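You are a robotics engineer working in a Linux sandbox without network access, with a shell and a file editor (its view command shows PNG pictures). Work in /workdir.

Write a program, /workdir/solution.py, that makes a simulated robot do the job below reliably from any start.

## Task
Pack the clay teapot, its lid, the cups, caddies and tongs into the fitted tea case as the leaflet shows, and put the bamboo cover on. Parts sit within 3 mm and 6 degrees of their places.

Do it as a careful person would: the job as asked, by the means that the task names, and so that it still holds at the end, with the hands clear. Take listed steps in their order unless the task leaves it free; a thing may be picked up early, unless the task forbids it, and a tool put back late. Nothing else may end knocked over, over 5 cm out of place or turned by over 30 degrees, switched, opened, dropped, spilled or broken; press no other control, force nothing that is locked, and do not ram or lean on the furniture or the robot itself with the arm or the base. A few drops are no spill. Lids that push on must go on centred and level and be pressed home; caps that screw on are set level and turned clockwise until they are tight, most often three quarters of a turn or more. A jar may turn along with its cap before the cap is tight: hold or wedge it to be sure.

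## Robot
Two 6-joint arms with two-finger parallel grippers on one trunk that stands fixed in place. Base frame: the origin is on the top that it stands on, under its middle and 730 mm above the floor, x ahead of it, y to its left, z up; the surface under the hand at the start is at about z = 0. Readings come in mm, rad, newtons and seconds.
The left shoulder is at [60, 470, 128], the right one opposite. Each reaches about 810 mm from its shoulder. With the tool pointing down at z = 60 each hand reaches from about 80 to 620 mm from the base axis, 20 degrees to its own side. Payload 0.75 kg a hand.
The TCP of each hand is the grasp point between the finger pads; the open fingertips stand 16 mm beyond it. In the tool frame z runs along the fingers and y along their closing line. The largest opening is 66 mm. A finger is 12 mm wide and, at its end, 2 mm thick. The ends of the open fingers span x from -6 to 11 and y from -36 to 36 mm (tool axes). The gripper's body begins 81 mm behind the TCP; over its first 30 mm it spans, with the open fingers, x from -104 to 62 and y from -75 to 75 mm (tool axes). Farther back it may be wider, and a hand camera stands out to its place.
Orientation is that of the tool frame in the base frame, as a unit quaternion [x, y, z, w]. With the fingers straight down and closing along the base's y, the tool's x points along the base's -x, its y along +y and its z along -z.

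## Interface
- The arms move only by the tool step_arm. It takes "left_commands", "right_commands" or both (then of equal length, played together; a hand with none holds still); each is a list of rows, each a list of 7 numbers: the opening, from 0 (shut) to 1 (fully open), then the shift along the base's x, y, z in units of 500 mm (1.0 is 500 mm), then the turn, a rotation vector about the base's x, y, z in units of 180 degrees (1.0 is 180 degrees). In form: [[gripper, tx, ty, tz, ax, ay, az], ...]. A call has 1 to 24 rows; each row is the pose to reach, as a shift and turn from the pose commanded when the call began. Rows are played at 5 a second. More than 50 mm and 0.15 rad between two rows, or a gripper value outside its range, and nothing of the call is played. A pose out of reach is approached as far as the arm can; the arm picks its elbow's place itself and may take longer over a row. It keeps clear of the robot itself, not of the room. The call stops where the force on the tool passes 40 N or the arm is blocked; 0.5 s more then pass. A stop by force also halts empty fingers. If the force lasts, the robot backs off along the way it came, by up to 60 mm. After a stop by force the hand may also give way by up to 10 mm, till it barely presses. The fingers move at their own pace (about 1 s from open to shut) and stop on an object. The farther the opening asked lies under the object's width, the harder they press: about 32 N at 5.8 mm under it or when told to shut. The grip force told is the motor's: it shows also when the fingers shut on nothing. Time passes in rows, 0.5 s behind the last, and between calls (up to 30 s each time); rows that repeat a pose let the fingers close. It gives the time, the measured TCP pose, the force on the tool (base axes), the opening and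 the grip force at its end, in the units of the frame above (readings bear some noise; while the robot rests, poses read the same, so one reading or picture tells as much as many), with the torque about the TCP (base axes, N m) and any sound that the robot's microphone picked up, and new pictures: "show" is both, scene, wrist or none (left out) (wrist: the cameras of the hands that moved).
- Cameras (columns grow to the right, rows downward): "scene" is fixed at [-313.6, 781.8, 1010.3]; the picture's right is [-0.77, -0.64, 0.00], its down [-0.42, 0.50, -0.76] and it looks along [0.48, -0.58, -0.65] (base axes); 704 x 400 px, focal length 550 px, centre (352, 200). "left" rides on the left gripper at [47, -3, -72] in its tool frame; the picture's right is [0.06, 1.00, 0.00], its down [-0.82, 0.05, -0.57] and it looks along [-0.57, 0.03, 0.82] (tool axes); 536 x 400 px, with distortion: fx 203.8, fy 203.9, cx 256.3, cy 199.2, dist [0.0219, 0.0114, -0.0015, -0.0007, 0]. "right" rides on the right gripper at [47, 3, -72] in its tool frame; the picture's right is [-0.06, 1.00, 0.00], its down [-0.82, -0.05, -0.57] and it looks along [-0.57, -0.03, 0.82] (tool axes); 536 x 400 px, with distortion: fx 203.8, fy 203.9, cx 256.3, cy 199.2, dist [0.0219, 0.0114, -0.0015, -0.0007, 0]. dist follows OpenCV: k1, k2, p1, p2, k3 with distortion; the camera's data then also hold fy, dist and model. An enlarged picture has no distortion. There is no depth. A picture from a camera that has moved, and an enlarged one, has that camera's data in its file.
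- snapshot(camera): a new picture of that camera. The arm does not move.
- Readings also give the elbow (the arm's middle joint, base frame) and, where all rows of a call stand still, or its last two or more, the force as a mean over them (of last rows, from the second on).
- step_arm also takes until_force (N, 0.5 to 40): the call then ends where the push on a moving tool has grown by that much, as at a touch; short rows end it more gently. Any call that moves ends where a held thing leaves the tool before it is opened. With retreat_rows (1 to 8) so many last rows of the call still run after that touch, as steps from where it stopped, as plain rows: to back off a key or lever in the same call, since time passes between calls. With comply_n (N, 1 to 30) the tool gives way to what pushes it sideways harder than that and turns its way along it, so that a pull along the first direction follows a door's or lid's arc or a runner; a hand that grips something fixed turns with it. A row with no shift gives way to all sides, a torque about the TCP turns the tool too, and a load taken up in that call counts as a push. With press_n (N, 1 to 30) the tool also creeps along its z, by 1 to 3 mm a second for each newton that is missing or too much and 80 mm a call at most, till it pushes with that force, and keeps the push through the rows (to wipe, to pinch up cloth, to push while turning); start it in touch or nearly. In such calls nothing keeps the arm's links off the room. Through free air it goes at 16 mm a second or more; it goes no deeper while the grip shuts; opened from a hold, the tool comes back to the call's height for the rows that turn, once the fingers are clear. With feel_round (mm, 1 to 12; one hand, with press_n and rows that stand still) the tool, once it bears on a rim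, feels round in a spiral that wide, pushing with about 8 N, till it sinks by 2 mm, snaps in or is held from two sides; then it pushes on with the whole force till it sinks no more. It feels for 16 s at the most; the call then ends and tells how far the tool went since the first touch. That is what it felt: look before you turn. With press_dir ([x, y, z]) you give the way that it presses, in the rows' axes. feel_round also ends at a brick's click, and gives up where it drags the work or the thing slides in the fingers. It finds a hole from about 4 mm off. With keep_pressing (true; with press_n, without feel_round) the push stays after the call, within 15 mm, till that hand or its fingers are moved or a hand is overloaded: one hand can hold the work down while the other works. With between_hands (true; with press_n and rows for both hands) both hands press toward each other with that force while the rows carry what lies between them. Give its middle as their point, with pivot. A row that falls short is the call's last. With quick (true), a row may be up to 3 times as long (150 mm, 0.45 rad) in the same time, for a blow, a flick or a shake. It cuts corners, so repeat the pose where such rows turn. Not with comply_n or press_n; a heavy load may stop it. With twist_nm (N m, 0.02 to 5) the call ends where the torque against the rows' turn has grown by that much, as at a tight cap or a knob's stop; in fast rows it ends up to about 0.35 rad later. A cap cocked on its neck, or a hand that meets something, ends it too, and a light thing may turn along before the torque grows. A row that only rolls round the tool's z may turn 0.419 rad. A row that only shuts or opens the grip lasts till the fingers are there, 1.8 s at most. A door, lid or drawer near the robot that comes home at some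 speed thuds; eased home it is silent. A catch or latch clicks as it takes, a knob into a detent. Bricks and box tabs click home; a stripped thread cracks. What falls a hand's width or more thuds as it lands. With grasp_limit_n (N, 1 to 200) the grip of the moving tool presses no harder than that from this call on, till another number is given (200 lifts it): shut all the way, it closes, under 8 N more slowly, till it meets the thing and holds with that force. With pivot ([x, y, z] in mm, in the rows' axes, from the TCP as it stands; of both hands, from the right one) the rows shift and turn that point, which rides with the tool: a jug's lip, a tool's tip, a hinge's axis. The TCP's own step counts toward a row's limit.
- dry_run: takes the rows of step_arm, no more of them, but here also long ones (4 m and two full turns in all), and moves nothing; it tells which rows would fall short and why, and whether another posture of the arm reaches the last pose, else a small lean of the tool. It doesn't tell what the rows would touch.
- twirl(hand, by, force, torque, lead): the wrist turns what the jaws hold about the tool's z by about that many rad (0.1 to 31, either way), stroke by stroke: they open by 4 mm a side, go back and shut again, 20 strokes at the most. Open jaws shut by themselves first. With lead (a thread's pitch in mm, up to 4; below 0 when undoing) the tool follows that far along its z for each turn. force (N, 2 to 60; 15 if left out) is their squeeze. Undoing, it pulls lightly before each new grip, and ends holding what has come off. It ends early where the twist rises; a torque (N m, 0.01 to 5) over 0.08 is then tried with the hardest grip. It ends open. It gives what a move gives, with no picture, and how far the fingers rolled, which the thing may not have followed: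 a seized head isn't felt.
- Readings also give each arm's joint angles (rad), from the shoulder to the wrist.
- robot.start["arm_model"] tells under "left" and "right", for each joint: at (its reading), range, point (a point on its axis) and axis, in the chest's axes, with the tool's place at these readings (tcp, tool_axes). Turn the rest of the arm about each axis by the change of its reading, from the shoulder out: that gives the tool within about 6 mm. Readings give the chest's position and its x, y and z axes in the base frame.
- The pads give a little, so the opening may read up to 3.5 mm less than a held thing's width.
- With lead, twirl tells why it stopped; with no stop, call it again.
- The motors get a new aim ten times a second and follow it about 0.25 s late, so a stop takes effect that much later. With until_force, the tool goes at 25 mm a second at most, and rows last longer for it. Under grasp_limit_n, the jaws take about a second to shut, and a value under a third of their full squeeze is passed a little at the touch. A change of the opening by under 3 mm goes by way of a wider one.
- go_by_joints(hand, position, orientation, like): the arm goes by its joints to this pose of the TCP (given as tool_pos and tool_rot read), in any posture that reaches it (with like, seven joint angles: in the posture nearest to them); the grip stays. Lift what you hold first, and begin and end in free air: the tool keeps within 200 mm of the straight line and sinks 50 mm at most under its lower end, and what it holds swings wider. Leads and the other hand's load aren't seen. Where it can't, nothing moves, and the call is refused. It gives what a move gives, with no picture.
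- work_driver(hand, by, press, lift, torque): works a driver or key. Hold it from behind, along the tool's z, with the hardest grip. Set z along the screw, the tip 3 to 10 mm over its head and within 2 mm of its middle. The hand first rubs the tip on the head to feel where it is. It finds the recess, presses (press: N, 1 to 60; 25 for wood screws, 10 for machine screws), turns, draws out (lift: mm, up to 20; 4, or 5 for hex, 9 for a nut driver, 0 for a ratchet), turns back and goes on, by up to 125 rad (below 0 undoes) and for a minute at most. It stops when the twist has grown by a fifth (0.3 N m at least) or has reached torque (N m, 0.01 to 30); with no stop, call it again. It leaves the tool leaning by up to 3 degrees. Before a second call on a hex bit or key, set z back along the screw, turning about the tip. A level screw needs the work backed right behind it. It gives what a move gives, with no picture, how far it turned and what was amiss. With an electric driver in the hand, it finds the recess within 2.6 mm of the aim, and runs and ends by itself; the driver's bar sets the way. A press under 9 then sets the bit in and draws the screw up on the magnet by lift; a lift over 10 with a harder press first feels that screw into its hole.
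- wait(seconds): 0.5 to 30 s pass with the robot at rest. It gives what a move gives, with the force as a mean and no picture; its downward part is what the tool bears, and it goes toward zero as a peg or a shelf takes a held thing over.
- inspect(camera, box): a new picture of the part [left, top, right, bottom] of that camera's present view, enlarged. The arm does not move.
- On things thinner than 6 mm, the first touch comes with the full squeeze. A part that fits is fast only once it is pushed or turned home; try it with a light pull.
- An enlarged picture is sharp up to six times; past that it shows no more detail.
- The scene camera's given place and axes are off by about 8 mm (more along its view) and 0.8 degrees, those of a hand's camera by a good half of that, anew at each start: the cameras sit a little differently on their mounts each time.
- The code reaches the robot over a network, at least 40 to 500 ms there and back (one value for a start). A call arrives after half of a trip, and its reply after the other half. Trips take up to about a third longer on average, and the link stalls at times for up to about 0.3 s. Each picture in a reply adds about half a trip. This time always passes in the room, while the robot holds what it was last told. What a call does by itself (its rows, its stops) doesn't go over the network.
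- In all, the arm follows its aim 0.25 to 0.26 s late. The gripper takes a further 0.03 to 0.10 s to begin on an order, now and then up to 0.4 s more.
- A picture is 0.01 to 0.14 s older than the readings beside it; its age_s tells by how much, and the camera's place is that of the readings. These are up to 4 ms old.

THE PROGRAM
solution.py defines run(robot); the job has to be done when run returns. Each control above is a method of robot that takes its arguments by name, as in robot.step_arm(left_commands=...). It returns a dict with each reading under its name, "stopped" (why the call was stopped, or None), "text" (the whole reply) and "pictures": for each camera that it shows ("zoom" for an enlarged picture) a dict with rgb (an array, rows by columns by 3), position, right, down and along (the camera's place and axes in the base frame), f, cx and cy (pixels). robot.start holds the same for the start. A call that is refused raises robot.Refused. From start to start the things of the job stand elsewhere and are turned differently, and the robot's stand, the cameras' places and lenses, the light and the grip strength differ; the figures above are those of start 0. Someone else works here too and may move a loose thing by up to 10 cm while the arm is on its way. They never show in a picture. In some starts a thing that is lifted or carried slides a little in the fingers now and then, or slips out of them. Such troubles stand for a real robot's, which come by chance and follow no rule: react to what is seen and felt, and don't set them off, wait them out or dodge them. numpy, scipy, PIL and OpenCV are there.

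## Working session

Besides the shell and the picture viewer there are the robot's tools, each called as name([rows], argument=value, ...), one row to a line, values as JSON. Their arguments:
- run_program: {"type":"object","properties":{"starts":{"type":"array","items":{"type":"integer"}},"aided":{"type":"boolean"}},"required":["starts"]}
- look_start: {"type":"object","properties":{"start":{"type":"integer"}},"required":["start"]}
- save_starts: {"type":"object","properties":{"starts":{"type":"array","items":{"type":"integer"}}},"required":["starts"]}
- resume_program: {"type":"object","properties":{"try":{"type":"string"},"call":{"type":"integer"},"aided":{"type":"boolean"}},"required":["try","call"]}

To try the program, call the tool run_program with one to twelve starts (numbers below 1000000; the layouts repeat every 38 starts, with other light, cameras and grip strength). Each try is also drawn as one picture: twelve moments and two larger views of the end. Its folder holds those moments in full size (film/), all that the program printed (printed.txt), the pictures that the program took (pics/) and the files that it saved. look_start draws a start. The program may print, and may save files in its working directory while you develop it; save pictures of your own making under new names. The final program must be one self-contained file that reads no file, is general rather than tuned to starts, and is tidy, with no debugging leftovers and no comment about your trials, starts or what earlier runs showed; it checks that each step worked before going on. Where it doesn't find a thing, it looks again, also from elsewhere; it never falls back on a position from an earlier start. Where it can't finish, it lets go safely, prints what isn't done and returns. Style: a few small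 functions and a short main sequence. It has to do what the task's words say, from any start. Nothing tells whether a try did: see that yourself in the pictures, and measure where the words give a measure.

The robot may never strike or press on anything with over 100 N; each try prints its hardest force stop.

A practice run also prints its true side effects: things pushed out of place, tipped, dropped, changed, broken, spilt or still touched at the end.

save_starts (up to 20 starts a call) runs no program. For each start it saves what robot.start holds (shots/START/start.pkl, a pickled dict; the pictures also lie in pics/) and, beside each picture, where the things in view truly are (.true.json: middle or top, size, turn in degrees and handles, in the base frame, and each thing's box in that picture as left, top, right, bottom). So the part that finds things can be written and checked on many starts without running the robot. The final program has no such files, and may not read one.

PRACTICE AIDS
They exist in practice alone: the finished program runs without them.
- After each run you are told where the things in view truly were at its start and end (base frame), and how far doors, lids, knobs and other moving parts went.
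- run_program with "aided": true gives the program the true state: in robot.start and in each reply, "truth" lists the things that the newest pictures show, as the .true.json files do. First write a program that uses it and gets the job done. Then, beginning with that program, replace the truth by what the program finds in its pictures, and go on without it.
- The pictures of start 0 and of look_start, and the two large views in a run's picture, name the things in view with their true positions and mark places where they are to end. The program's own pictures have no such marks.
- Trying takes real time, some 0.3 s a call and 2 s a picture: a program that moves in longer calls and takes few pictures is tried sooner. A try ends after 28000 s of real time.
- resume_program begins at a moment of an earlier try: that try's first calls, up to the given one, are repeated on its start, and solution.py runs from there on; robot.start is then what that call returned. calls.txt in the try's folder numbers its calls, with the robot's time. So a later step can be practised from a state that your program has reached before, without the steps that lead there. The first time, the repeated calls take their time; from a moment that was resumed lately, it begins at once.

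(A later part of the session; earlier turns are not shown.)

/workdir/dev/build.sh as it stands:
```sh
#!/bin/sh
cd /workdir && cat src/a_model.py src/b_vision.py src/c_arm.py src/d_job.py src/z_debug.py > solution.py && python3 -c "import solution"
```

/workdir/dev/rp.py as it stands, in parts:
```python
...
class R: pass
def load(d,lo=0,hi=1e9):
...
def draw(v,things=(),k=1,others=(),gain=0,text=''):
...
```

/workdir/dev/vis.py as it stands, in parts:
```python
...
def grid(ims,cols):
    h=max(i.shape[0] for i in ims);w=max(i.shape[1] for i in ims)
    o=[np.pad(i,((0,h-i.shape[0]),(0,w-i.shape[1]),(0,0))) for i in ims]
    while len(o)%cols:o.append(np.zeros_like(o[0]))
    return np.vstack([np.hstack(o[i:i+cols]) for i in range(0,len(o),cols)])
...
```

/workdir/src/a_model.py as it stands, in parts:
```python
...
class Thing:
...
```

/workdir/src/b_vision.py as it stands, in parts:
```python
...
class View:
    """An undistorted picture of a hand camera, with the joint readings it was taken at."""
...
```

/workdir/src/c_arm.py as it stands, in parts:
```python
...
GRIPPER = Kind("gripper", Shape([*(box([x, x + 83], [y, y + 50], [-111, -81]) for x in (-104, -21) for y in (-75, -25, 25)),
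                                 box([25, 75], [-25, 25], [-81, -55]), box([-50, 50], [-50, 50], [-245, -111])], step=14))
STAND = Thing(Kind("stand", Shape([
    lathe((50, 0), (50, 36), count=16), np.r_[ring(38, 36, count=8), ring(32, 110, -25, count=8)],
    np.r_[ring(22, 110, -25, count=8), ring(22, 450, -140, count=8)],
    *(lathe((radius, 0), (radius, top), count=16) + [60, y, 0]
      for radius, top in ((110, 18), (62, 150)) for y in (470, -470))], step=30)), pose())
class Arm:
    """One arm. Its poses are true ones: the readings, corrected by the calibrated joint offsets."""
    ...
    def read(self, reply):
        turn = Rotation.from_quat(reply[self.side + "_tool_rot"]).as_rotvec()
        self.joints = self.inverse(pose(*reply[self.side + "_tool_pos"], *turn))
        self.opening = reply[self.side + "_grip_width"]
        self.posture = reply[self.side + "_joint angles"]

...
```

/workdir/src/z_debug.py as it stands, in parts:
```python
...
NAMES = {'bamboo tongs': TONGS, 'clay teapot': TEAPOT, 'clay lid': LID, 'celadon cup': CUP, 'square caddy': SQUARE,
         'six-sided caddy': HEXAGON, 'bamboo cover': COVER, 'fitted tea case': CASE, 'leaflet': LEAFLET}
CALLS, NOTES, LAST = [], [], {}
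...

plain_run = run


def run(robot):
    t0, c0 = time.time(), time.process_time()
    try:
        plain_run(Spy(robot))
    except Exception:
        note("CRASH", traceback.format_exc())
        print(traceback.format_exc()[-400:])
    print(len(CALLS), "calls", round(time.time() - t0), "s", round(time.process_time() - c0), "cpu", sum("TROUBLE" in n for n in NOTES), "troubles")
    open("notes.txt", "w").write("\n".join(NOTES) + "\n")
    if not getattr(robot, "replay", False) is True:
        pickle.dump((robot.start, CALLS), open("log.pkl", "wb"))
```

```bash
cd /workdir && cut -c1-200 runs/009_start1/notes.txt | awk 'NR<=75'
```

```text
28 coarse [0.79 0.45 0.65 0.77 0.23 0.91 0.38 0.7  0.83 0.76] [0.53 0.34 0.69 0.49 0.76 0.39 0.3  0.78 0.66 0.52]
28 misses [17.87  7.86  2.4   4.11  6.19  1.9   3.7 ]
58 misses [20.54  8.45  6.04  4.14  9.11  7.57  4.08  5.24  3.38  2.06  2.28  3.55  2.5   2.67  6.24  3.58  2.34  3.33  2.84  3.7   3.19] [array([ 1.88, -0.7 , -0.07, -4.36,  0.32,  1.34]), array([ 0.
58 PLAN tongs left lean -0.00 [-0.9   0.8   1.    0.    1.34 -2.54] [-1.17  0.57  1.36  0.    1.21 -2.86]
60 see tongs 0.93 (-3.0 3.7 1.0 | -0.1 -0.0 0.7)
62 see tongs 0.80 (1.6 0.5 1.1 | 0.3 -0.1 -0.0)
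64  at (0.1 -0.4 1.1 | -0.1 0.1 -0.5)
65  at (-1.4 -0.2 1.9 | 0.0 -0.3 -0.4)
66  shut 13.20 (-1.5 -0.2 4.2 | 0.1 -0.4 0.0)
69  held 0.79 (2.6 0.1 1.1 | 0.1 -0.9 0.0)
69   case 0.74 (0.4 -0.2 1.0 | 0.2 0.1 0.0) miss (-0.3 1.9 65.6 | -0.5 -0.3 0.1) TRUE(-2.8 1.7 64.0 yaw 0 tilt 1)
71  held 0.80 (0.9 0.1 0.7 | 0.1 0.6 -0.0)
71   case 0.65 (0.4 -0.0 1.0 | 0.3 0.1 0.2) miss (2.4 -0.5 48.8 | 0.2 -0.3 -0.3) TRUE(-0.1 -0.6 47.0 yaw 0 tilt 0)
73  held 0.89 (1.1 -0.0 0.8 | -0.3 0.7 0.0)
73   case 0.64 (0.2 0.3 1.0 | 0.4 0.2 0.2) miss (1.6 -0.3 27.7 | -0.2 0.3 0.0) TRUE(-2.1 -0.4 25.0 yaw 0 tilt 0)
75  held 0.90 (0.7 0.0 0.3 | 0.0 0.6 -0.1)
75   case 0.58 (0.3 0.4 0.9 | 0.4 0.2 0.3) miss (0.5 -0.5 17.3 | -0.0 0.6 -0.1) TRUE(-4.0 -0.2 15.0 yaw 0 tilt 0)
77  held 0.93 (0.0 -0.0 0.1 | -0.1 0.2 0.0)
77   case 0.57 (0.4 0.0 0.5 | 0.4 0.4 0.1) miss (-0.1 1.0 13.4 | 0.0 0.4 -0.0) TRUE(-4.9 0.9 10.0 yaw 0 tilt 1)
79  held 0.93 (0.1 -0.0 0.1 | -0.1 0.0 0.0)
79   case 0.58 (0.2 0.2 0.5 | 0.3 0.4 0.2) miss (0.5 -0.7 14.3 | -0.0 0.1 -0.1) TRUE(-4.0 -0.2 11.0 yaw 0 tilt 1)
81  held 0.92 (0.1 0.0 0.1 | 0.1 0.0 0.0)
81   case 0.57 (0.4 0.2 0.6 | 0.3 0.3 0.2) miss (0.5 -0.8 14.0 | 0.0 -0.1 -0.1) TRUE(-4.1 -1.2 10.0 yaw 0 tilt 1)
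83  held 0.93 (-0.7 0.2 -0.5 | 0.4 2.0 0.4)
83   case 0.57 (0.2 0.4 0.9 | 0.4 0.3 0.1) miss (-0.1 -0.2 11.8 | 0.3 1.6 0.3) TRUE(-4.0 -0.2 8.0 yaw 1 tilt 1)
84   down 8 (0.8 0.3 12.2 | 0.1 -0.1 0.4) [5.2, -15.7, -0.2]
85   rests 0.91 (0.5 0.4 12.1 | 0.1 1.3 0.5) TRUE(-4.0 -0.2 10.0 yaw 1 tilt 0)
87   open (-0.4 -0.0 -0.6 | -0.0 -0.2 0.2)
90  CHECK tongs 0.97 (-2.1 -0.7 8.6 | -1.7 3.4 0.6) TRUE(-4.0 -0.2 2.0 yaw 1 tilt 4)
90 PLAN teapot left lean -10.00 [-1.37  0.56  1.35 -0.11  1.37  2.5 ] [-1.02  0.44  1.51 -0.09  1.03  0.47]
93 see teapot 0.65 (-3.5 -1.5 -0.1 | -0.0 0.0 1.2)
95 see teapot 0.65 (-0.3 -0.2 0.0 | -0.1 0.0 -0.0)
97  at (0.5 -0.9 0.3 | -0.0 0.0 -0.1)
98  at (0.5 -0.4 0.4 | -0.1 0.1 -0.2)
99  shut 57.50 (0.4 -0.4 0.8 | -0.1 0.1 -0.1)
102  held 0.63 (0.2 -0.6 -2.3 | -0.5 -0.6 -2.8)
102   case 0.69 (0.6 0.3 0.9 | -0.1 0.2 0.0) miss (-1.0 -1.3 74.4 | -0.5 -0.9 -2.8) TRUE(-2.5 0.6 74.0 yaw -2 tilt 1)
104  held 0.64 (-0.4 0.2 0.1 | 0.3 0.3 0.3)
104   case 0.72 (0.3 0.3 1.1 | 0.0 0.3 0.1) miss (-0.5 -0.4 43.7 | -0.2 0.4 0.2) TRUE(-1.5 0.5 43.0 yaw 0 tilt 1)
106  held 0.60 (-0.3 -0.0 0.2 | 0.1 0.1 -0.1)
106   case 0.65 (0.4 0.5 1.4 | 0.3 0.2 0.1) miss (-0.6 -1.3 23.9 | -0.3 0.2 -0.0) TRUE(-1.6 -0.5 24.0 yaw 0 tilt 0)
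108  held 0.66 (0.1 -0.0 -0.2 | -0.0 0.0 0.1)
108   case 0.69 (0.0 0.5 1.6 | 0.4 0.4 0.1) miss (0.6 0.4 19.6 | 0.0 0.0 -0.1) TRUE(-0.5 0.4 20.0 yaw 0 tilt 0)
110  held 0.64 (-0.1 -0.0 0.1 | -0.1 0.0 -0.3)
110   case 0.68 (0.2 0.8 0.7 | 0.5 0.4 0.1) miss (-1.4 -0.3 17.2 | -0.1 0.4 0.2) TRUE(-2.6 -0.4 17.0 yaw 0 tilt 0)
112  held 0.64 (0.2 0.0 -0.0 | 0.1 -0.2 0.3)
112   case 0.69 (0.4 0.5 1.3 | 0.6 0.4 0.1) miss (-0.6 0.5 17.5 | 0.3 -0.3 0.4) TRUE(-1.5 0.5 18.0 yaw 0 tilt 1)
114  held 0.62 (-0.4 0.0 0.1 | 0.0 0.3 -0.2)
114   case 0.69 (0.3 0.7 1.5 | 0.6 0.3 0.1) miss (-1.3 -0.4 17.7 | 0.1 0.3 -0.1) TRUE(-2.6 -0.4 18.0 yaw 0 tilt 0)
116  held 0.63 (-0.2 0.0 0.1 | 0.0 0.0 -0.1)
116   case 0.71 (0.4 0.6 1.6 | 0.6 0.3 0.1) miss (0.1 -0.5 16.5 | 0.1 -0.0 -0.6) TRUE(-0.6 -0.6 16.0 yaw 0 tilt 0)
117   down 12 (0.2 0.3 12.0 | 0.1 0.1 0.3) [1.4, -1.0, 3.2]
118   down 8 (-0.8 0.2 7.8 | 0.1 0.1 0.0) [1.8, -2.4, 3.4]
119   down 4 (0.1 0.4 4.8 | 0.1 0.1 0.1) [1.6, -1.5, 4.2]
120   down 0 (0.3 0.5 0.8 | 0.1 0.1 0.1) [0.2, -1.2, 4.9]
121   down -4 (0.6 0.6 -0.3 | 0.1 0.1 0.1) [2.2, -1.6, 11.3]
122   down -8 (0.9 1.0 -0.7 | 0.3 -0.2 0.3) [1.7, -1.4, 15.4]
123   rests 0.57 (0.3 0.5 -0.4 | -0.3 0.3 0.1) TRUE(-0.5 0.4 0.0 yaw 0 tilt 0)
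125   open (-0.1 0.1 -0.2 | 0.0 -0.0 0.0)
128  CHECK teapot 0.69 (0.2 0.5 0.1 | 0.1 0.9 0.4) TRUE(-0.5 0.4 0.0 yaw 1 tilt 0)
128 PLAN lid left lean -10.00 [-0.91  0.02  2.27 -0.03  0.68  0.14] [-1.06  0.4   1.47  0.02  1.09 -0.14]
130 see lid 0.81 (1.9 2.2 2.0 | -0.0 -0.1 -3.9)
132 see lid 0.86 (-1.0 0.2 0.3 | 0.1 0.1 1.1)
134  at (-1.1 0.1 0.1 | 0.2 -0.1 -0.2)
135  at (-0.6 0.5 -0.1 | 0.0 0.1 -0.2)
136  shut 13.50 (-0.2 1.0 0.4 | -0.2 0.1 -0.2)
139  held 0.71 (0.1 1.4 -0.2 | 0.7 -0.3 -0.1)
139   case 0.71 (-0.6 -0.3 0.3 | 0.1 0.1 0.1) miss (-1.2 3.5 68.7 | 0.8 -0.2 -0.2) TRUE(-0.9 4.8 67.7 yaw 3 tilt 0)
141  held 0.70 (-0.3 -0.2 0.3 | -0.7 0.3 -0.3)
141   case 0.70 (0.6 0.2 1.3 | 0.2 0.2 0.1) miss (-1.6 0.8 32.2 | -0.8 0.7 -0.1) TRUE(-1.0 1.2 30.7 yaw 4 tilt 1)
143  held 0.66 (0.2 0.1 -0.2 | 0.6 -0.3 -0.1)
143   case 0.73 (0.4 0.6 1.1 | 0.3 0.2 0.2) miss (-0.3 -0.2 18.6 | 0.2 -0.2 0.0) TRUE(-0.2 0.6 17.7 yaw 4 tilt 0)
145  held 0.70 (0.1 0.0 0.0 | -0.2 0.5 -0.2)
145   case 0.71 (0.4 0.5 1.8 | 0.3 0.2 0.2) miss (-0.2 -0.1 13.2 | -0.2 0.4 -0.2) TRUE(-0.2 0.6 11.7 yaw 4 tilt 0)
146   down 6 (-0.4 -0.5 4.9 | 0.3 0.1 -0.1) [1.9, -3.1, 4.0]
```

```bash
cd /workdir && for s in 1 9 22; do grep -E "CHECK|TROUBLE|REPLY|misses.*array" runs/009_start$s/notes.txt | cut -c1-260; done
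```

```text
58 misses [20.54  8.45  6.04  4.14  9.11  7.57  4.08  5.24  3.38  2.06  2.28  3.55  2.5   2.67  6.24  3.58  2.34  3.33  2.84  3.7   3.19] [array([ 1.88, -0.7 , -0.07, -4.36,  0.32,  1.34]), array([ 0.59,  0.07, -0.11, -0.29, -2.24, -0.46])] [294.98 -17.26   0.
90  CHECK tongs 0.97 (-2.1 -0.7 8.6 | -1.7 3.4 0.6) TRUE(-4.0 -0.2 2.0 yaw 1 tilt 4)
128  CHECK teapot 0.69 (0.2 0.5 0.1 | 0.1 0.9 0.4) TRUE(-0.5 0.4 0.0 yaw 1 tilt 0)
155  CHECK lid 0.65 (2.1 -0.6 -0.2 | -0.4 -1.1 0.1) TRUE(1.4 -0.6 0.7 yaw 4 tilt 0)
193  CHECK cup 0.75 (0.4 -1.0 0.5 | -0.1 -0.9 -0.1) TRUE(-0.6 -1.0 0.0 yaw -3 tilt 0)
221  CHECK cup 0.57 (-3.1 -2.7 2.9 | -4.8 4.2 -0.1) TRUE(-2.1 -1.4 2.0 yaw -0 tilt 0)
249  CHECK cup 0.78 (-1.6 0.8 3.1 | -0.1 -1.1 0.5) TRUE(-2.0 1.8 4.0 yaw -0 tilt 0)
282  CHECK cup 0.75 (-2.0 -1.3 5.4 | 0.5 -0.3 0.1) TRUE(-3.1 -1.1 6.0 yaw -1 tilt 0)
319  CHECK square caddy 0.57 (0.3 0.9 0.9 | 0.8 0.6 -0.1) TRUE(1.4 0.5 0.0 yaw 0 tilt 0)
356  CHECK six-sided caddy 0.97 (-1.4 -0.5 -0.1 | -1.9 1.7 0.9) TRUE(-0.5 1.2 0.0 yaw 1 tilt 0)
395  CHECK cover 0.54 (-1.7 3.5 6.5 | 0.6 -0.0 -0.1) TRUE(-0.9 1.1 0.0 yaw -0 tilt 0)
58 misses [1.55 2.11 1.25 1.43 2.21 1.63 0.95 0.6  0.86 1.23 1.15 1.22 1.22 1.09 1.31 0.99 1.16 1.61 1.  ] [array([ 0.27,  0.1 , -0.34, -1.06,  1.16,  0.05]), array([-0.62, -0.37,  0.37,  1.25,  1.17, -1.95])] [339.05  64.18   0.    -0.    -0.    -1.67]
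86  CHECK tongs 0.92 (-0.4 0.5 3.7 | 0.8 1.3 -0.1) TRUE(0.7 0.3 2.0 yaw -0 tilt 0)
123  CHECK teapot 0.76 (-1.0 -0.3 0.4 | -0.1 0.8 -0.2) TRUE(-1.1 -0.3 0.0 yaw -0 tilt 0)
157  CHECK lid 0.70 (-1.2 0.4 0.4 | 0.2 0.6 -0.1) TRUE(-1.6 -1.3 0.7 yaw -1 tilt 0)
186  CHECK cup 0.76 (-0.3 -0.2 -0.3 | 0.3 -0.3 0.2) TRUE(0.1 -0.8 0.0 yaw -0 tilt 0)
218  CHECK cup 0.63 (0.7 0.6 1.8 | 0.1 -0.2 0.0) TRUE(0.3 0.7 2.0 yaw 4 tilt 0)
253  CHECK cup 0.61 (0.0 -1.9 3.3 | -0.2 0.1 -0.0) TRUE(-1.0 -1.5 4.0 yaw 4 tilt 0)
288  CHECK cup 0.61 (0.5 -0.2 5.1 | -0.3 0.4 0.1) TRUE(1.3 0.6 6.0 yaw 3 tilt 0)
290 TROUBLE square caddy it is not where it was
322  CHECK square caddy 0.92 (0.8 0.5 -1.0 | -0.0 -0.3 -0.0) TRUE(0.3 0.1 0.0 yaw 0 tilt 0)
359  CHECK six-sided caddy 0.96 (0.5 0.5 -0.0 | 1.5 0.6 0.5) TRUE(0.7 -0.6 0.0 yaw 1 tilt 0)
399  CHECK cover 0.69 (4.1 1.5 -2.9 | -0.1 -0.4 -0.3) TRUE(-0.9 -1.1 0.0 yaw -0 tilt 0)
58 misses [31.58  1.69  2.21  2.17 32.8   6.12  3.7   2.93  2.8   2.01  2.35  1.65  3.38  1.95  3.87  1.54  1.43  2.45  1.45  2.14  1.93] [array([-0.73, -0.01, -0.3 ,  0.8 , -0.64,  0.59]), array([ 0.56, -0.12, -0.09, -1.79,  0.21, -0.02])] [264.71  48.45   0.
86  CHECK tongs 0.94 (-0.1 0.7 2.7 | -1.4 0.1 -0.0) TRUE(1.0 1.0 2.0 yaw 0 tilt 0)
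116  CHECK teapot 0.78 (-0.1 -0.3 0.7 | -0.5 1.0 1.5) TRUE(0.0 0.0 0.0 yaw 2 tilt 0)
149  CHECK lid 0.79 (0.7 -1.7 0.1 | 0.5 -0.5 -0.2) TRUE(0.4 -1.4 0.7 yaw -3 tilt 0)
187  CHECK cup 0.60 (0.1 1.0 0.0 | 0.5 1.0 0.0) TRUE(1.0 1.0 0.0 yaw -3 tilt 0)
215  CHECK cup 0.51 (-0.7 -1.7 1.6 | -0.6 -0.3 -0.0) TRUE(-0.5 -1.9 2.0 yaw -2 tilt 0)
219 TROUBLE cup it is not where it was
256  CHECK cup 0.34 (-0.2 3.8 5.1 | 5.2 0.0 -0.1) TRUE(0.8 2.9 4.0 yaw 1 tilt 0)
283  CHECK cup 0.42 (-3.8 0.3 8.1 | 0.5 7.2 -0.0) TRUE(-3.4 1.2 6.0 yaw -5 tilt 0)
320  CHECK square caddy 0.63 (-0.3 0.5 -0.6 | 0.6 0.0 -1.6) TRUE(0.0 0.0 0.0 yaw -1 tilt 0)
358  CHECK six-sided caddy 0.96 (0.9 0.4 0.8 | -0.5 -2.4 0.8) TRUE(-0.9 0.5 0.0 yaw 1 tilt 0)
392  CHECK cover 0.61 (5.3 -1.6 -1.5 | -0.7 -0.5 -0.5) TRUE(-1.0 -1.0 0.0 yaw 0 tilt 0)
```

```bash
cd /workdir && python3 - <<'E'
s=open('src/z_debug.py').read()
s=s.replace("plain_run = run\n","""plain_run, plain_fit, plain_look, FITS = run, fit, Arm.look, []


def look(arm, *a, **k):
    view = plain_look(arm, *a, **k)
    view.i = len(CALLS)
    return view


Arm.look = look


def fit(view, kind, guess, slack, reach, others=(), *a, **k):
    result = plain_fit(view, kind, guess, slack, reach, others, *a, **k)
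    FITS.append(dict(i=getattr(view, 'i', 0), kind=kind.name, guess=guess, slack=slack, reach=reach, others=[(t.kind.name, t.pose) for t in others],
                     pose=result.pose, support=result.support, offsets=view.arm.offsets, mount=view.arm.mount, tint=view.arm.tint,
                     by=[f.name for f in traceback.extract_stack()[-5:-1]]))
    return result
""").replace('''        pickle.dump((robot.start, CALLS), open("log.pkl", "wb"))''','''        pickle.dump((robot.start, CALLS), open("log.pkl", "wb"))
    pickle.dump(FITS, open("fits.pkl", "wb"))''')
open('src/z_debug.py','w').write(s)
E
dev/build.sh; cat >> dev/rp.py <<'E'
class Replay:
    replay=True
    class Refused(Exception):pass
    def __init__(s,d):s.start,s.C=pickle.load(open(d+'/log.pkl','rb'));s.i=0
    def __getattr__(s,name):
        def call(**kw):
            n,k,r=s.C[s.i];s.i+=1;assert n==name,(s.i,n,name)
            if isinstance(r,str):raise s.Refused(r)
            return r
        return call
KINDS={k.name:k for k in [*NAMES.values(),GRIPPER,STAND.kind]}
def fits(d,pick=lambda f:True):
    "yields (record, view) with the calibration of that moment"
    r=R();r.start,C=pickle.load(open(d+'/log.pkl','rb'));last=None
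    for f in pickle.load(open(d+'/fits.pkl','rb')):
        if not pick(f):continue
        if last is None or last.i!=f['i']:
            name,kw,rep=C[f['i']-1];a=Arm(r,kw['camera']);a.offsets,a.mount,a.tint=f['offsets'],f['mount'],f['tint']
            rd=[c[2] for c in C[:f['i']] if 'left_tool_pos' in c[2]][-1];a.read(rd)
            last=View(a,list(rep['pictures'].values())[0]);last.i=f['i'];last.truth=rep.get('truth');last.pic=list(rep['pictures'].values())[0];last.rd=rd
        f['K']=KINDS[f['kind']];f['O']=[Thing(KINDS[n],p) for n,p in f['others'] if n in KINDS];f['T']=Thing(f['K'],f['pose'],f['support'])
        yield f,last
if __name__=='__main__':
    import os
    d=os.path.abspath(sys.argv[1]);r=Replay(d);os.chdir(d);S.run(r)
E
python3 dev/rp.py runs/009_start1 & python3 dev/rp.py runs/009_start22; wait; python3 dev/rp.py runs/009_start9
cat > dev/t7.py <<'E'
from rp import *
ims={}
for d in sys.argv[1:]:
  for f,v in fits(d,lambda f:f['by'][-1]=='put' and f['kind']!='case' and f['reach']==5):
    ims.setdefault((f['kind'],d),[]).append(draw(v,[f['T']],2.0,gain=8)[0:440,260:790] if f['kind']!='cover' else draw(v,[f['T']],2,gain=8)[:440,260:790])
cv2.imwrite('dev/a.png',grid([ims[k][-2] for k in ims if k[0] not in('six-sided caddy',)],3))
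E
python3 dev/t7.py runs/009_start1 runs/009_start22
```

```text
394 calls 52 s 51 cpu 1 troubles
397 calls 60 s 59 cpu 0 troubles
401 calls 47 s 48 cpu 1 troubles
```

View /workdir/dev/a.png

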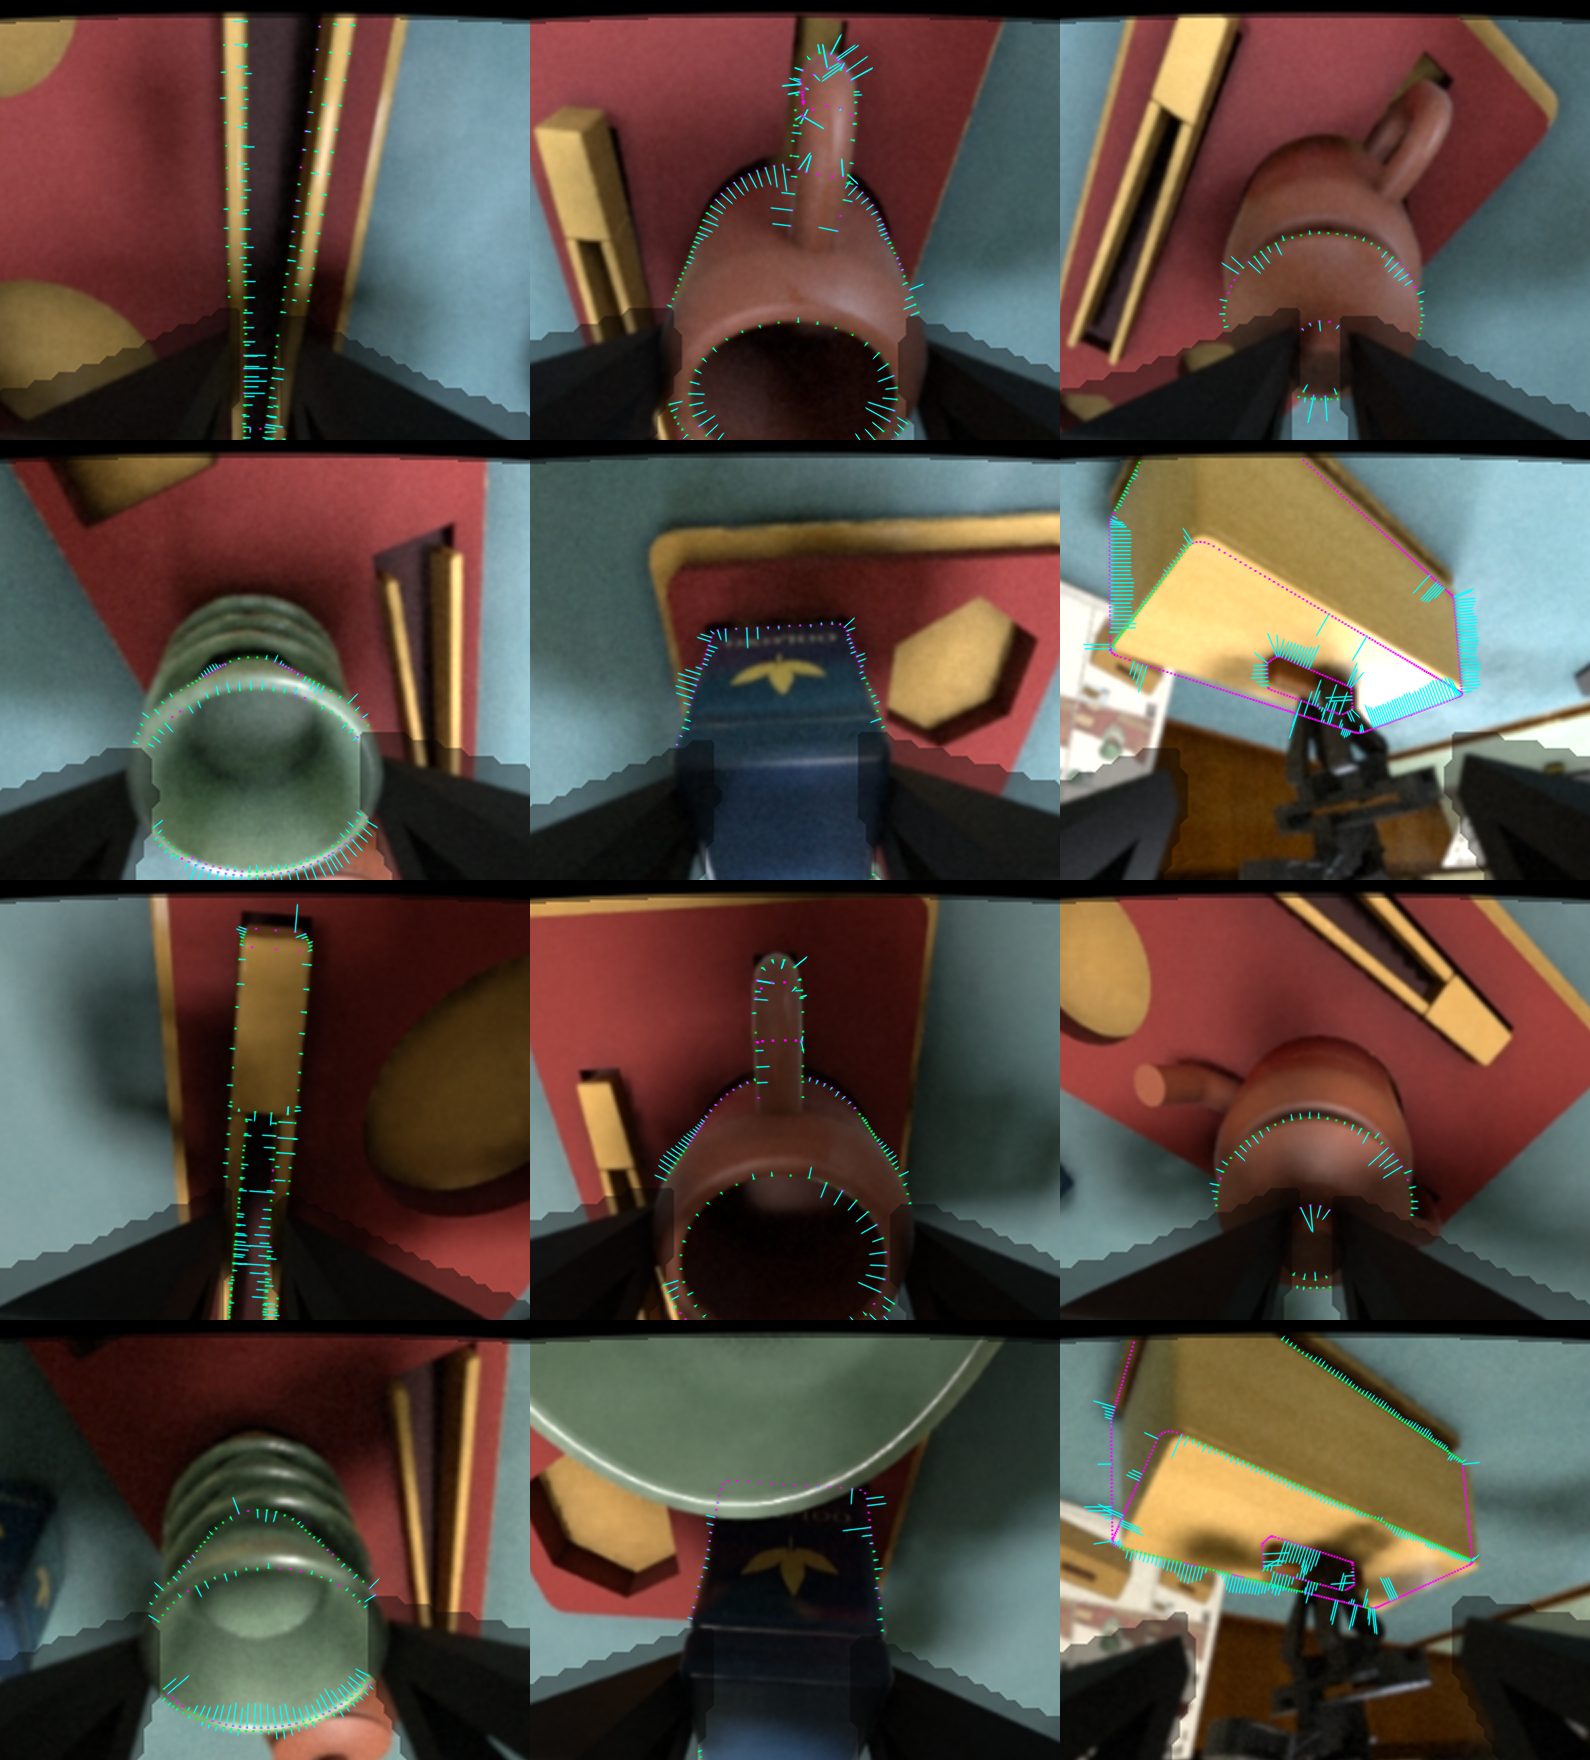

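```bash
cd /workdir && awk '$1>=224 && $1<=256' runs/009_start22/notes.txt | cut -c1-150 | grep -v held | sed 's/case [^m]*miss/miss/'; echo; awk '$1>=358' runs/009_start22/notes.txt | cut -c1-150| sed 's/case [^m]*miss/miss/'; awk '$1>=356' runs/009_start1/notes.txt | cut -c1-150| sed 's/case [^m]*miss/miss/' | grep -v held
```

```text
224 PLAN cup right lean -10.00 [ 1.52  0.01  2.21 -0.05  0.74  0.24] [ 1.14  0.59  1.22  0.03  1.16 -0.18]
226 see cup 0.91 (-0.7 -1.2 0.1 | 0.0 -0.1 -0.0)
228 see cup 0.88 (0.3 -0.4 -0.2 | 0.0 -0.1 -0.7)
230  at (0.1 0.2 0.2 | 0.2 -0.3 -0.2)
231  at (1.2 1.2 0.9 | -0.2 -0.0 -0.1)
232  shut 53.50 (1.9 0.8 1.9 | -0.2 0.2 -0.3)
235   miss (-0.2 0.8 73.7 | -0.1 -0.4 0.2) TRUE(0.0 -0.0 74.0 yaw 1 tilt 1)
237   miss (-0.7 -0.7 42.7 | -0.8 0.8 0.3) TRUE(0.0 -0.0 42.0 yaw 1 tilt 1)
239   miss (0.8 -1.9 21.2 | -0.8 -0.0 0.6) TRUE(1.7 -1.5 21.0 yaw -0 tilt 0)
241   miss (0.2 -1.6 17.9 | -0.6 0.1 0.4) TRUE(0.7 -1.2 18.0 yaw -0 tilt 0)
243   miss (-0.7 -0.5 17.3 | -0.1 0.3 0.3) TRUE(-0.3 -1.0 18.0 yaw -1 tilt 0)
245   miss (-0.3 -0.3 17.1 | -0.3 0.2 -0.7) TRUE(0.0 -0.0 17.0 yaw -1 tilt 0)
246   down 12 (-0.4 0.3 11.0 | 0.0 -0.1 0.0) [2.4, 2.1, 4.0]
247   down 8 (-0.2 1.0 6.5 | 0.2 -0.2 -0.0) [1.0, 2.5, 5.0]
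248   down 4 (0.5 1.5 3.5 | 0.3 -0.3 -0.0) [1.9, 4.8, 6.9]
249   down 0 (1.5 2.9 2.7 | 0.7 -0.5 -0.0) [5.2, 10.4, 9.2]
250   down -4 (2.7 3.3 2.2 | 0.9 -0.6 -0.0) [3.1, 9.1, 14.9]
251   rests 0.63 (1.0 2.2 3.2 | -0.9 1.9 -0.2) TRUE(1.7 2.6 3.0 yaw 1 tilt 2)
253   open (-0.7 0.5 -0.1 | -0.0 -0.2 0.1)
256  CHECK cup 0.34 (-0.2 3.8 5.1 | 5.2 0.0 -0.1) TRUE(0.8 2.9 4.0 yaw 1 tilt 0)
256 PLAN cup right lean -20.00 [ 0.18 -0.34  2.62  0.47  0.78 -1.51] [ 1.13  0.47  1.43  0.08  0.91 -0.21]

358  CHECK six-sided caddy 0.96 (0.9 0.4 0.8 | -0.5 -2.4 0.8) TRUE(-0.9 0.5 0.0 yaw 1 tilt 0)
358 PLAN cover left lean -10.00 [-0.12  0.11  1.84 -0.19  1.2   1.63] [-1.09  0.31  1.52 -0.09  1.16  0.52]
361 see cover 0.68 (3.2 4.0 0.7 | 0.3 -0.2 0.2)
363 see cover 0.65 (-0.6 0.0 -0.1 | 0.1 0.0 -0.1)
365  at (0.5 0.3 0.7 | 0.1 -0.2 0.2)
366  at (0.2 0.6 0.1 | -0.1 -0.1 0.1)
367  shut 15.50 (1.2 -0.4 1.9 | -0.1 0.2 -0.4)
372  held 0.55 (-2.3 2.7 -2.6 | 0.4 -0.7 -1.1)
372   miss (-2.9 2.7 98.4 | 0.6 -0.8 -1.1) TRUE(0.0 -1.0 100.0 yaw 0 tilt 0)
374  held 0.58 (6.7 -1.0 0.6 | -0.5 0.3 0.6)
374   miss (5.3 -1.2 41.8 | -0.7 0.6 0.8) TRUE(4.0 -3.0 42.0 yaw 1 tilt 1)
376  held 0.72 (1.8 0.1 0.3 | -0.0 0.2 0.3)
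376   miss (-0.6 0.7 20.0 | -0.5 0.9 0.5) TRUE(-4.0 -1.0 20.0 yaw 1 tilt 1)
378  held 0.73 (0.0 0.4 0.1 | 0.1 -0.1 -0.1)
378   miss (-1.1 0.4 17.2 | -0.2 0.3 0.1) TRUE(-5.0 -2.0 19.0 yaw 0 tilt 1)
380  held 0.72 (0.0 0.1 -0.1 | -0.1 0.1 0.1)
380   miss (-0.5 -0.1 17.3 | -0.1 0.2 0.0) TRUE(-5.0 -3.0 19.0 yaw 0 tilt 0)
381   down 12 (1.4 0.3 12.4 | 0.2 -0.1 0.0) [1.1, -1.1, 1.8]
382   down 8 (2.2 1.2 9.0 | 0.4 -0.4 -0.2) [1.2, -2.9, 3.3]
383   down 4 (2.1 1.4 6.1 | 0.2 -0.4 -0.2) [0.9, -2.8, 3.4]
384   down 0 (2.1 1.2 1.0 | 0.4 -0.4 -0.2) [2.2, -1.7, 1.9]
385   down -4 (2.3 1.8 -0.6 | 0.3 -0.4 -0.1) [2.7, -4.5, 5.3]
386   down -8 (4.1 2.5 -2.5 | 0.5 -0.9 -0.1) [3.1, -6.6, 11.3]
387   rests 0.59 (6.3 -3.3 -0.9 | -1.0 -0.8 -0.7) TRUE(-1.0 -1.0 0.0 yaw 0 tilt 0)
389   open (0.1 0.6 -0.1 | -0.1 0.1 0.0)
392  CHECK cover 0.61 (5.3 -1.6 -1.5 | -0.7 -0.5 -0.5) TRUE(-1.0 -1.0 0.0 yaw 0 tilt 0)
356  CHECK six-sided caddy 0.97 (-1.4 -0.5 -0.1 | -1.9 1.7 0.9) TRUE(-0.5 1.2 0.0 yaw 1 tilt 0)
356 PLAN cover left lean -20.00 [-0.36  0.31  1.59 -0.31  1.04  1.  ] [-1.07  0.44  1.34 -0.15  1.04  0.43]
359 see cover 0.71 (-0.2 -1.3 4.0 | -0.3 0.2 0.5)
361 see cover 0.73 (-0.8 -1.1 0.3 | -0.4 0.0 -0.1)
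363  at (0.3 1.1 -0.3 | 0.2 0.1 -0.1)
364  at (2.0 -0.1 1.6 | 0.1 0.2 -0.2)
365  shut 15.80 (1.7 -0.5 1.6 | 0.0 0.1 -0.2)
370   miss (-1.7 -2.9 94.5 | 0.1 -0.0 -0.0) TRUE(-2.2 -1.8 92.0 yaw -0 tilt 1)
372   miss (-0.1 0.7 38.4 | 0.4 -0.5 0.1) TRUE(-0.9 1.1 35.0 yaw 1 tilt 1)
374   miss (1.6 1.3 25.0 | 0.2 -0.5 0.1) TRUE(1.2 1.9 21.0 yaw -0 tilt 1)
376   miss (0.6 -1.7 18.6 | -0.3 -0.1 -0.3) TRUE(0.0 0.0 16.0 yaw -0 tilt 0)
378   miss (0.1 1.2 20.4 | 0.3 -0.0 0.1) TRUE(-0.8 2.1 17.0 yaw 1 tilt 0)
380   miss (-0.1 -1.5 19.2 | -0.3 0.1 -0.2) TRUE(-1.0 0.1 16.0 yaw -0 tilt 0)
382   miss (0.5 -0.5 16.5 | -0.2 -0.1 -0.1) TRUE(0.1 1.0 13.0 yaw -0 tilt 0)
384   miss (1.2 -1.9 14.4 | -0.1 -0.1 0.2) TRUE(0.0 0.0 11.0 yaw 1 tilt 0)
385   down 12 (1.8 -1.8 12.8 | -0.1 -0.4 -0.2) [-0.6, 2.0, 0.4]
386   down 8 (1.3 -1.8 7.8 | -0.2 -0.1 0.0) [3.6, -1.9, 2.5]
387   down 4 (1.2 -1.7 6.0 | -0.4 -0.2 -0.0) [2.4, -1.8, 2.1]
388   down 0 (-0.3 -2.4 2.5 | -0.5 0.3 -0.0) [5.8, -6.6, 10.5]
389   down -4 (-0.8 -2.5 2.5 | -0.6 0.5 0.0) [4.3, -4.5, 14.0]
390   rests 0.53 (-1.8 3.4 6.0 | 0.6 0.0 -0.2) TRUE(-0.9 1.1 0.0 yaw -0 tilt 0)
392   open (-0.3 0.2 0.4 | -0.1 -0.1 -0.1)
395  CHECK cover 0.54 (-1.7 3.5 6.5 | 0.6 -0.0 -0.1) TRUE(-0.9 1.1 0.0 yaw -0 tilt 0)
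```

```bash
cd /workdir && cat > dev/t8.py <<'E'
from rp import *
ims=[]
for d in sys.argv[1:]:
  L=[draw(v,[f['T']],1.1,gain=4)[:270] for f,v in fits(d,lambda f:f['kind']=='cover' or (f['kind']=='case' and f['reach']==6))]
  ims+=[L[i] for i in(0,1,2,3,5,-1)]
cv2.imwrite('dev/a.png',grid(ims,3))
E
python3 dev/t8.py runs/009_start9 runs/009_start22
```

```text
(no output)
```

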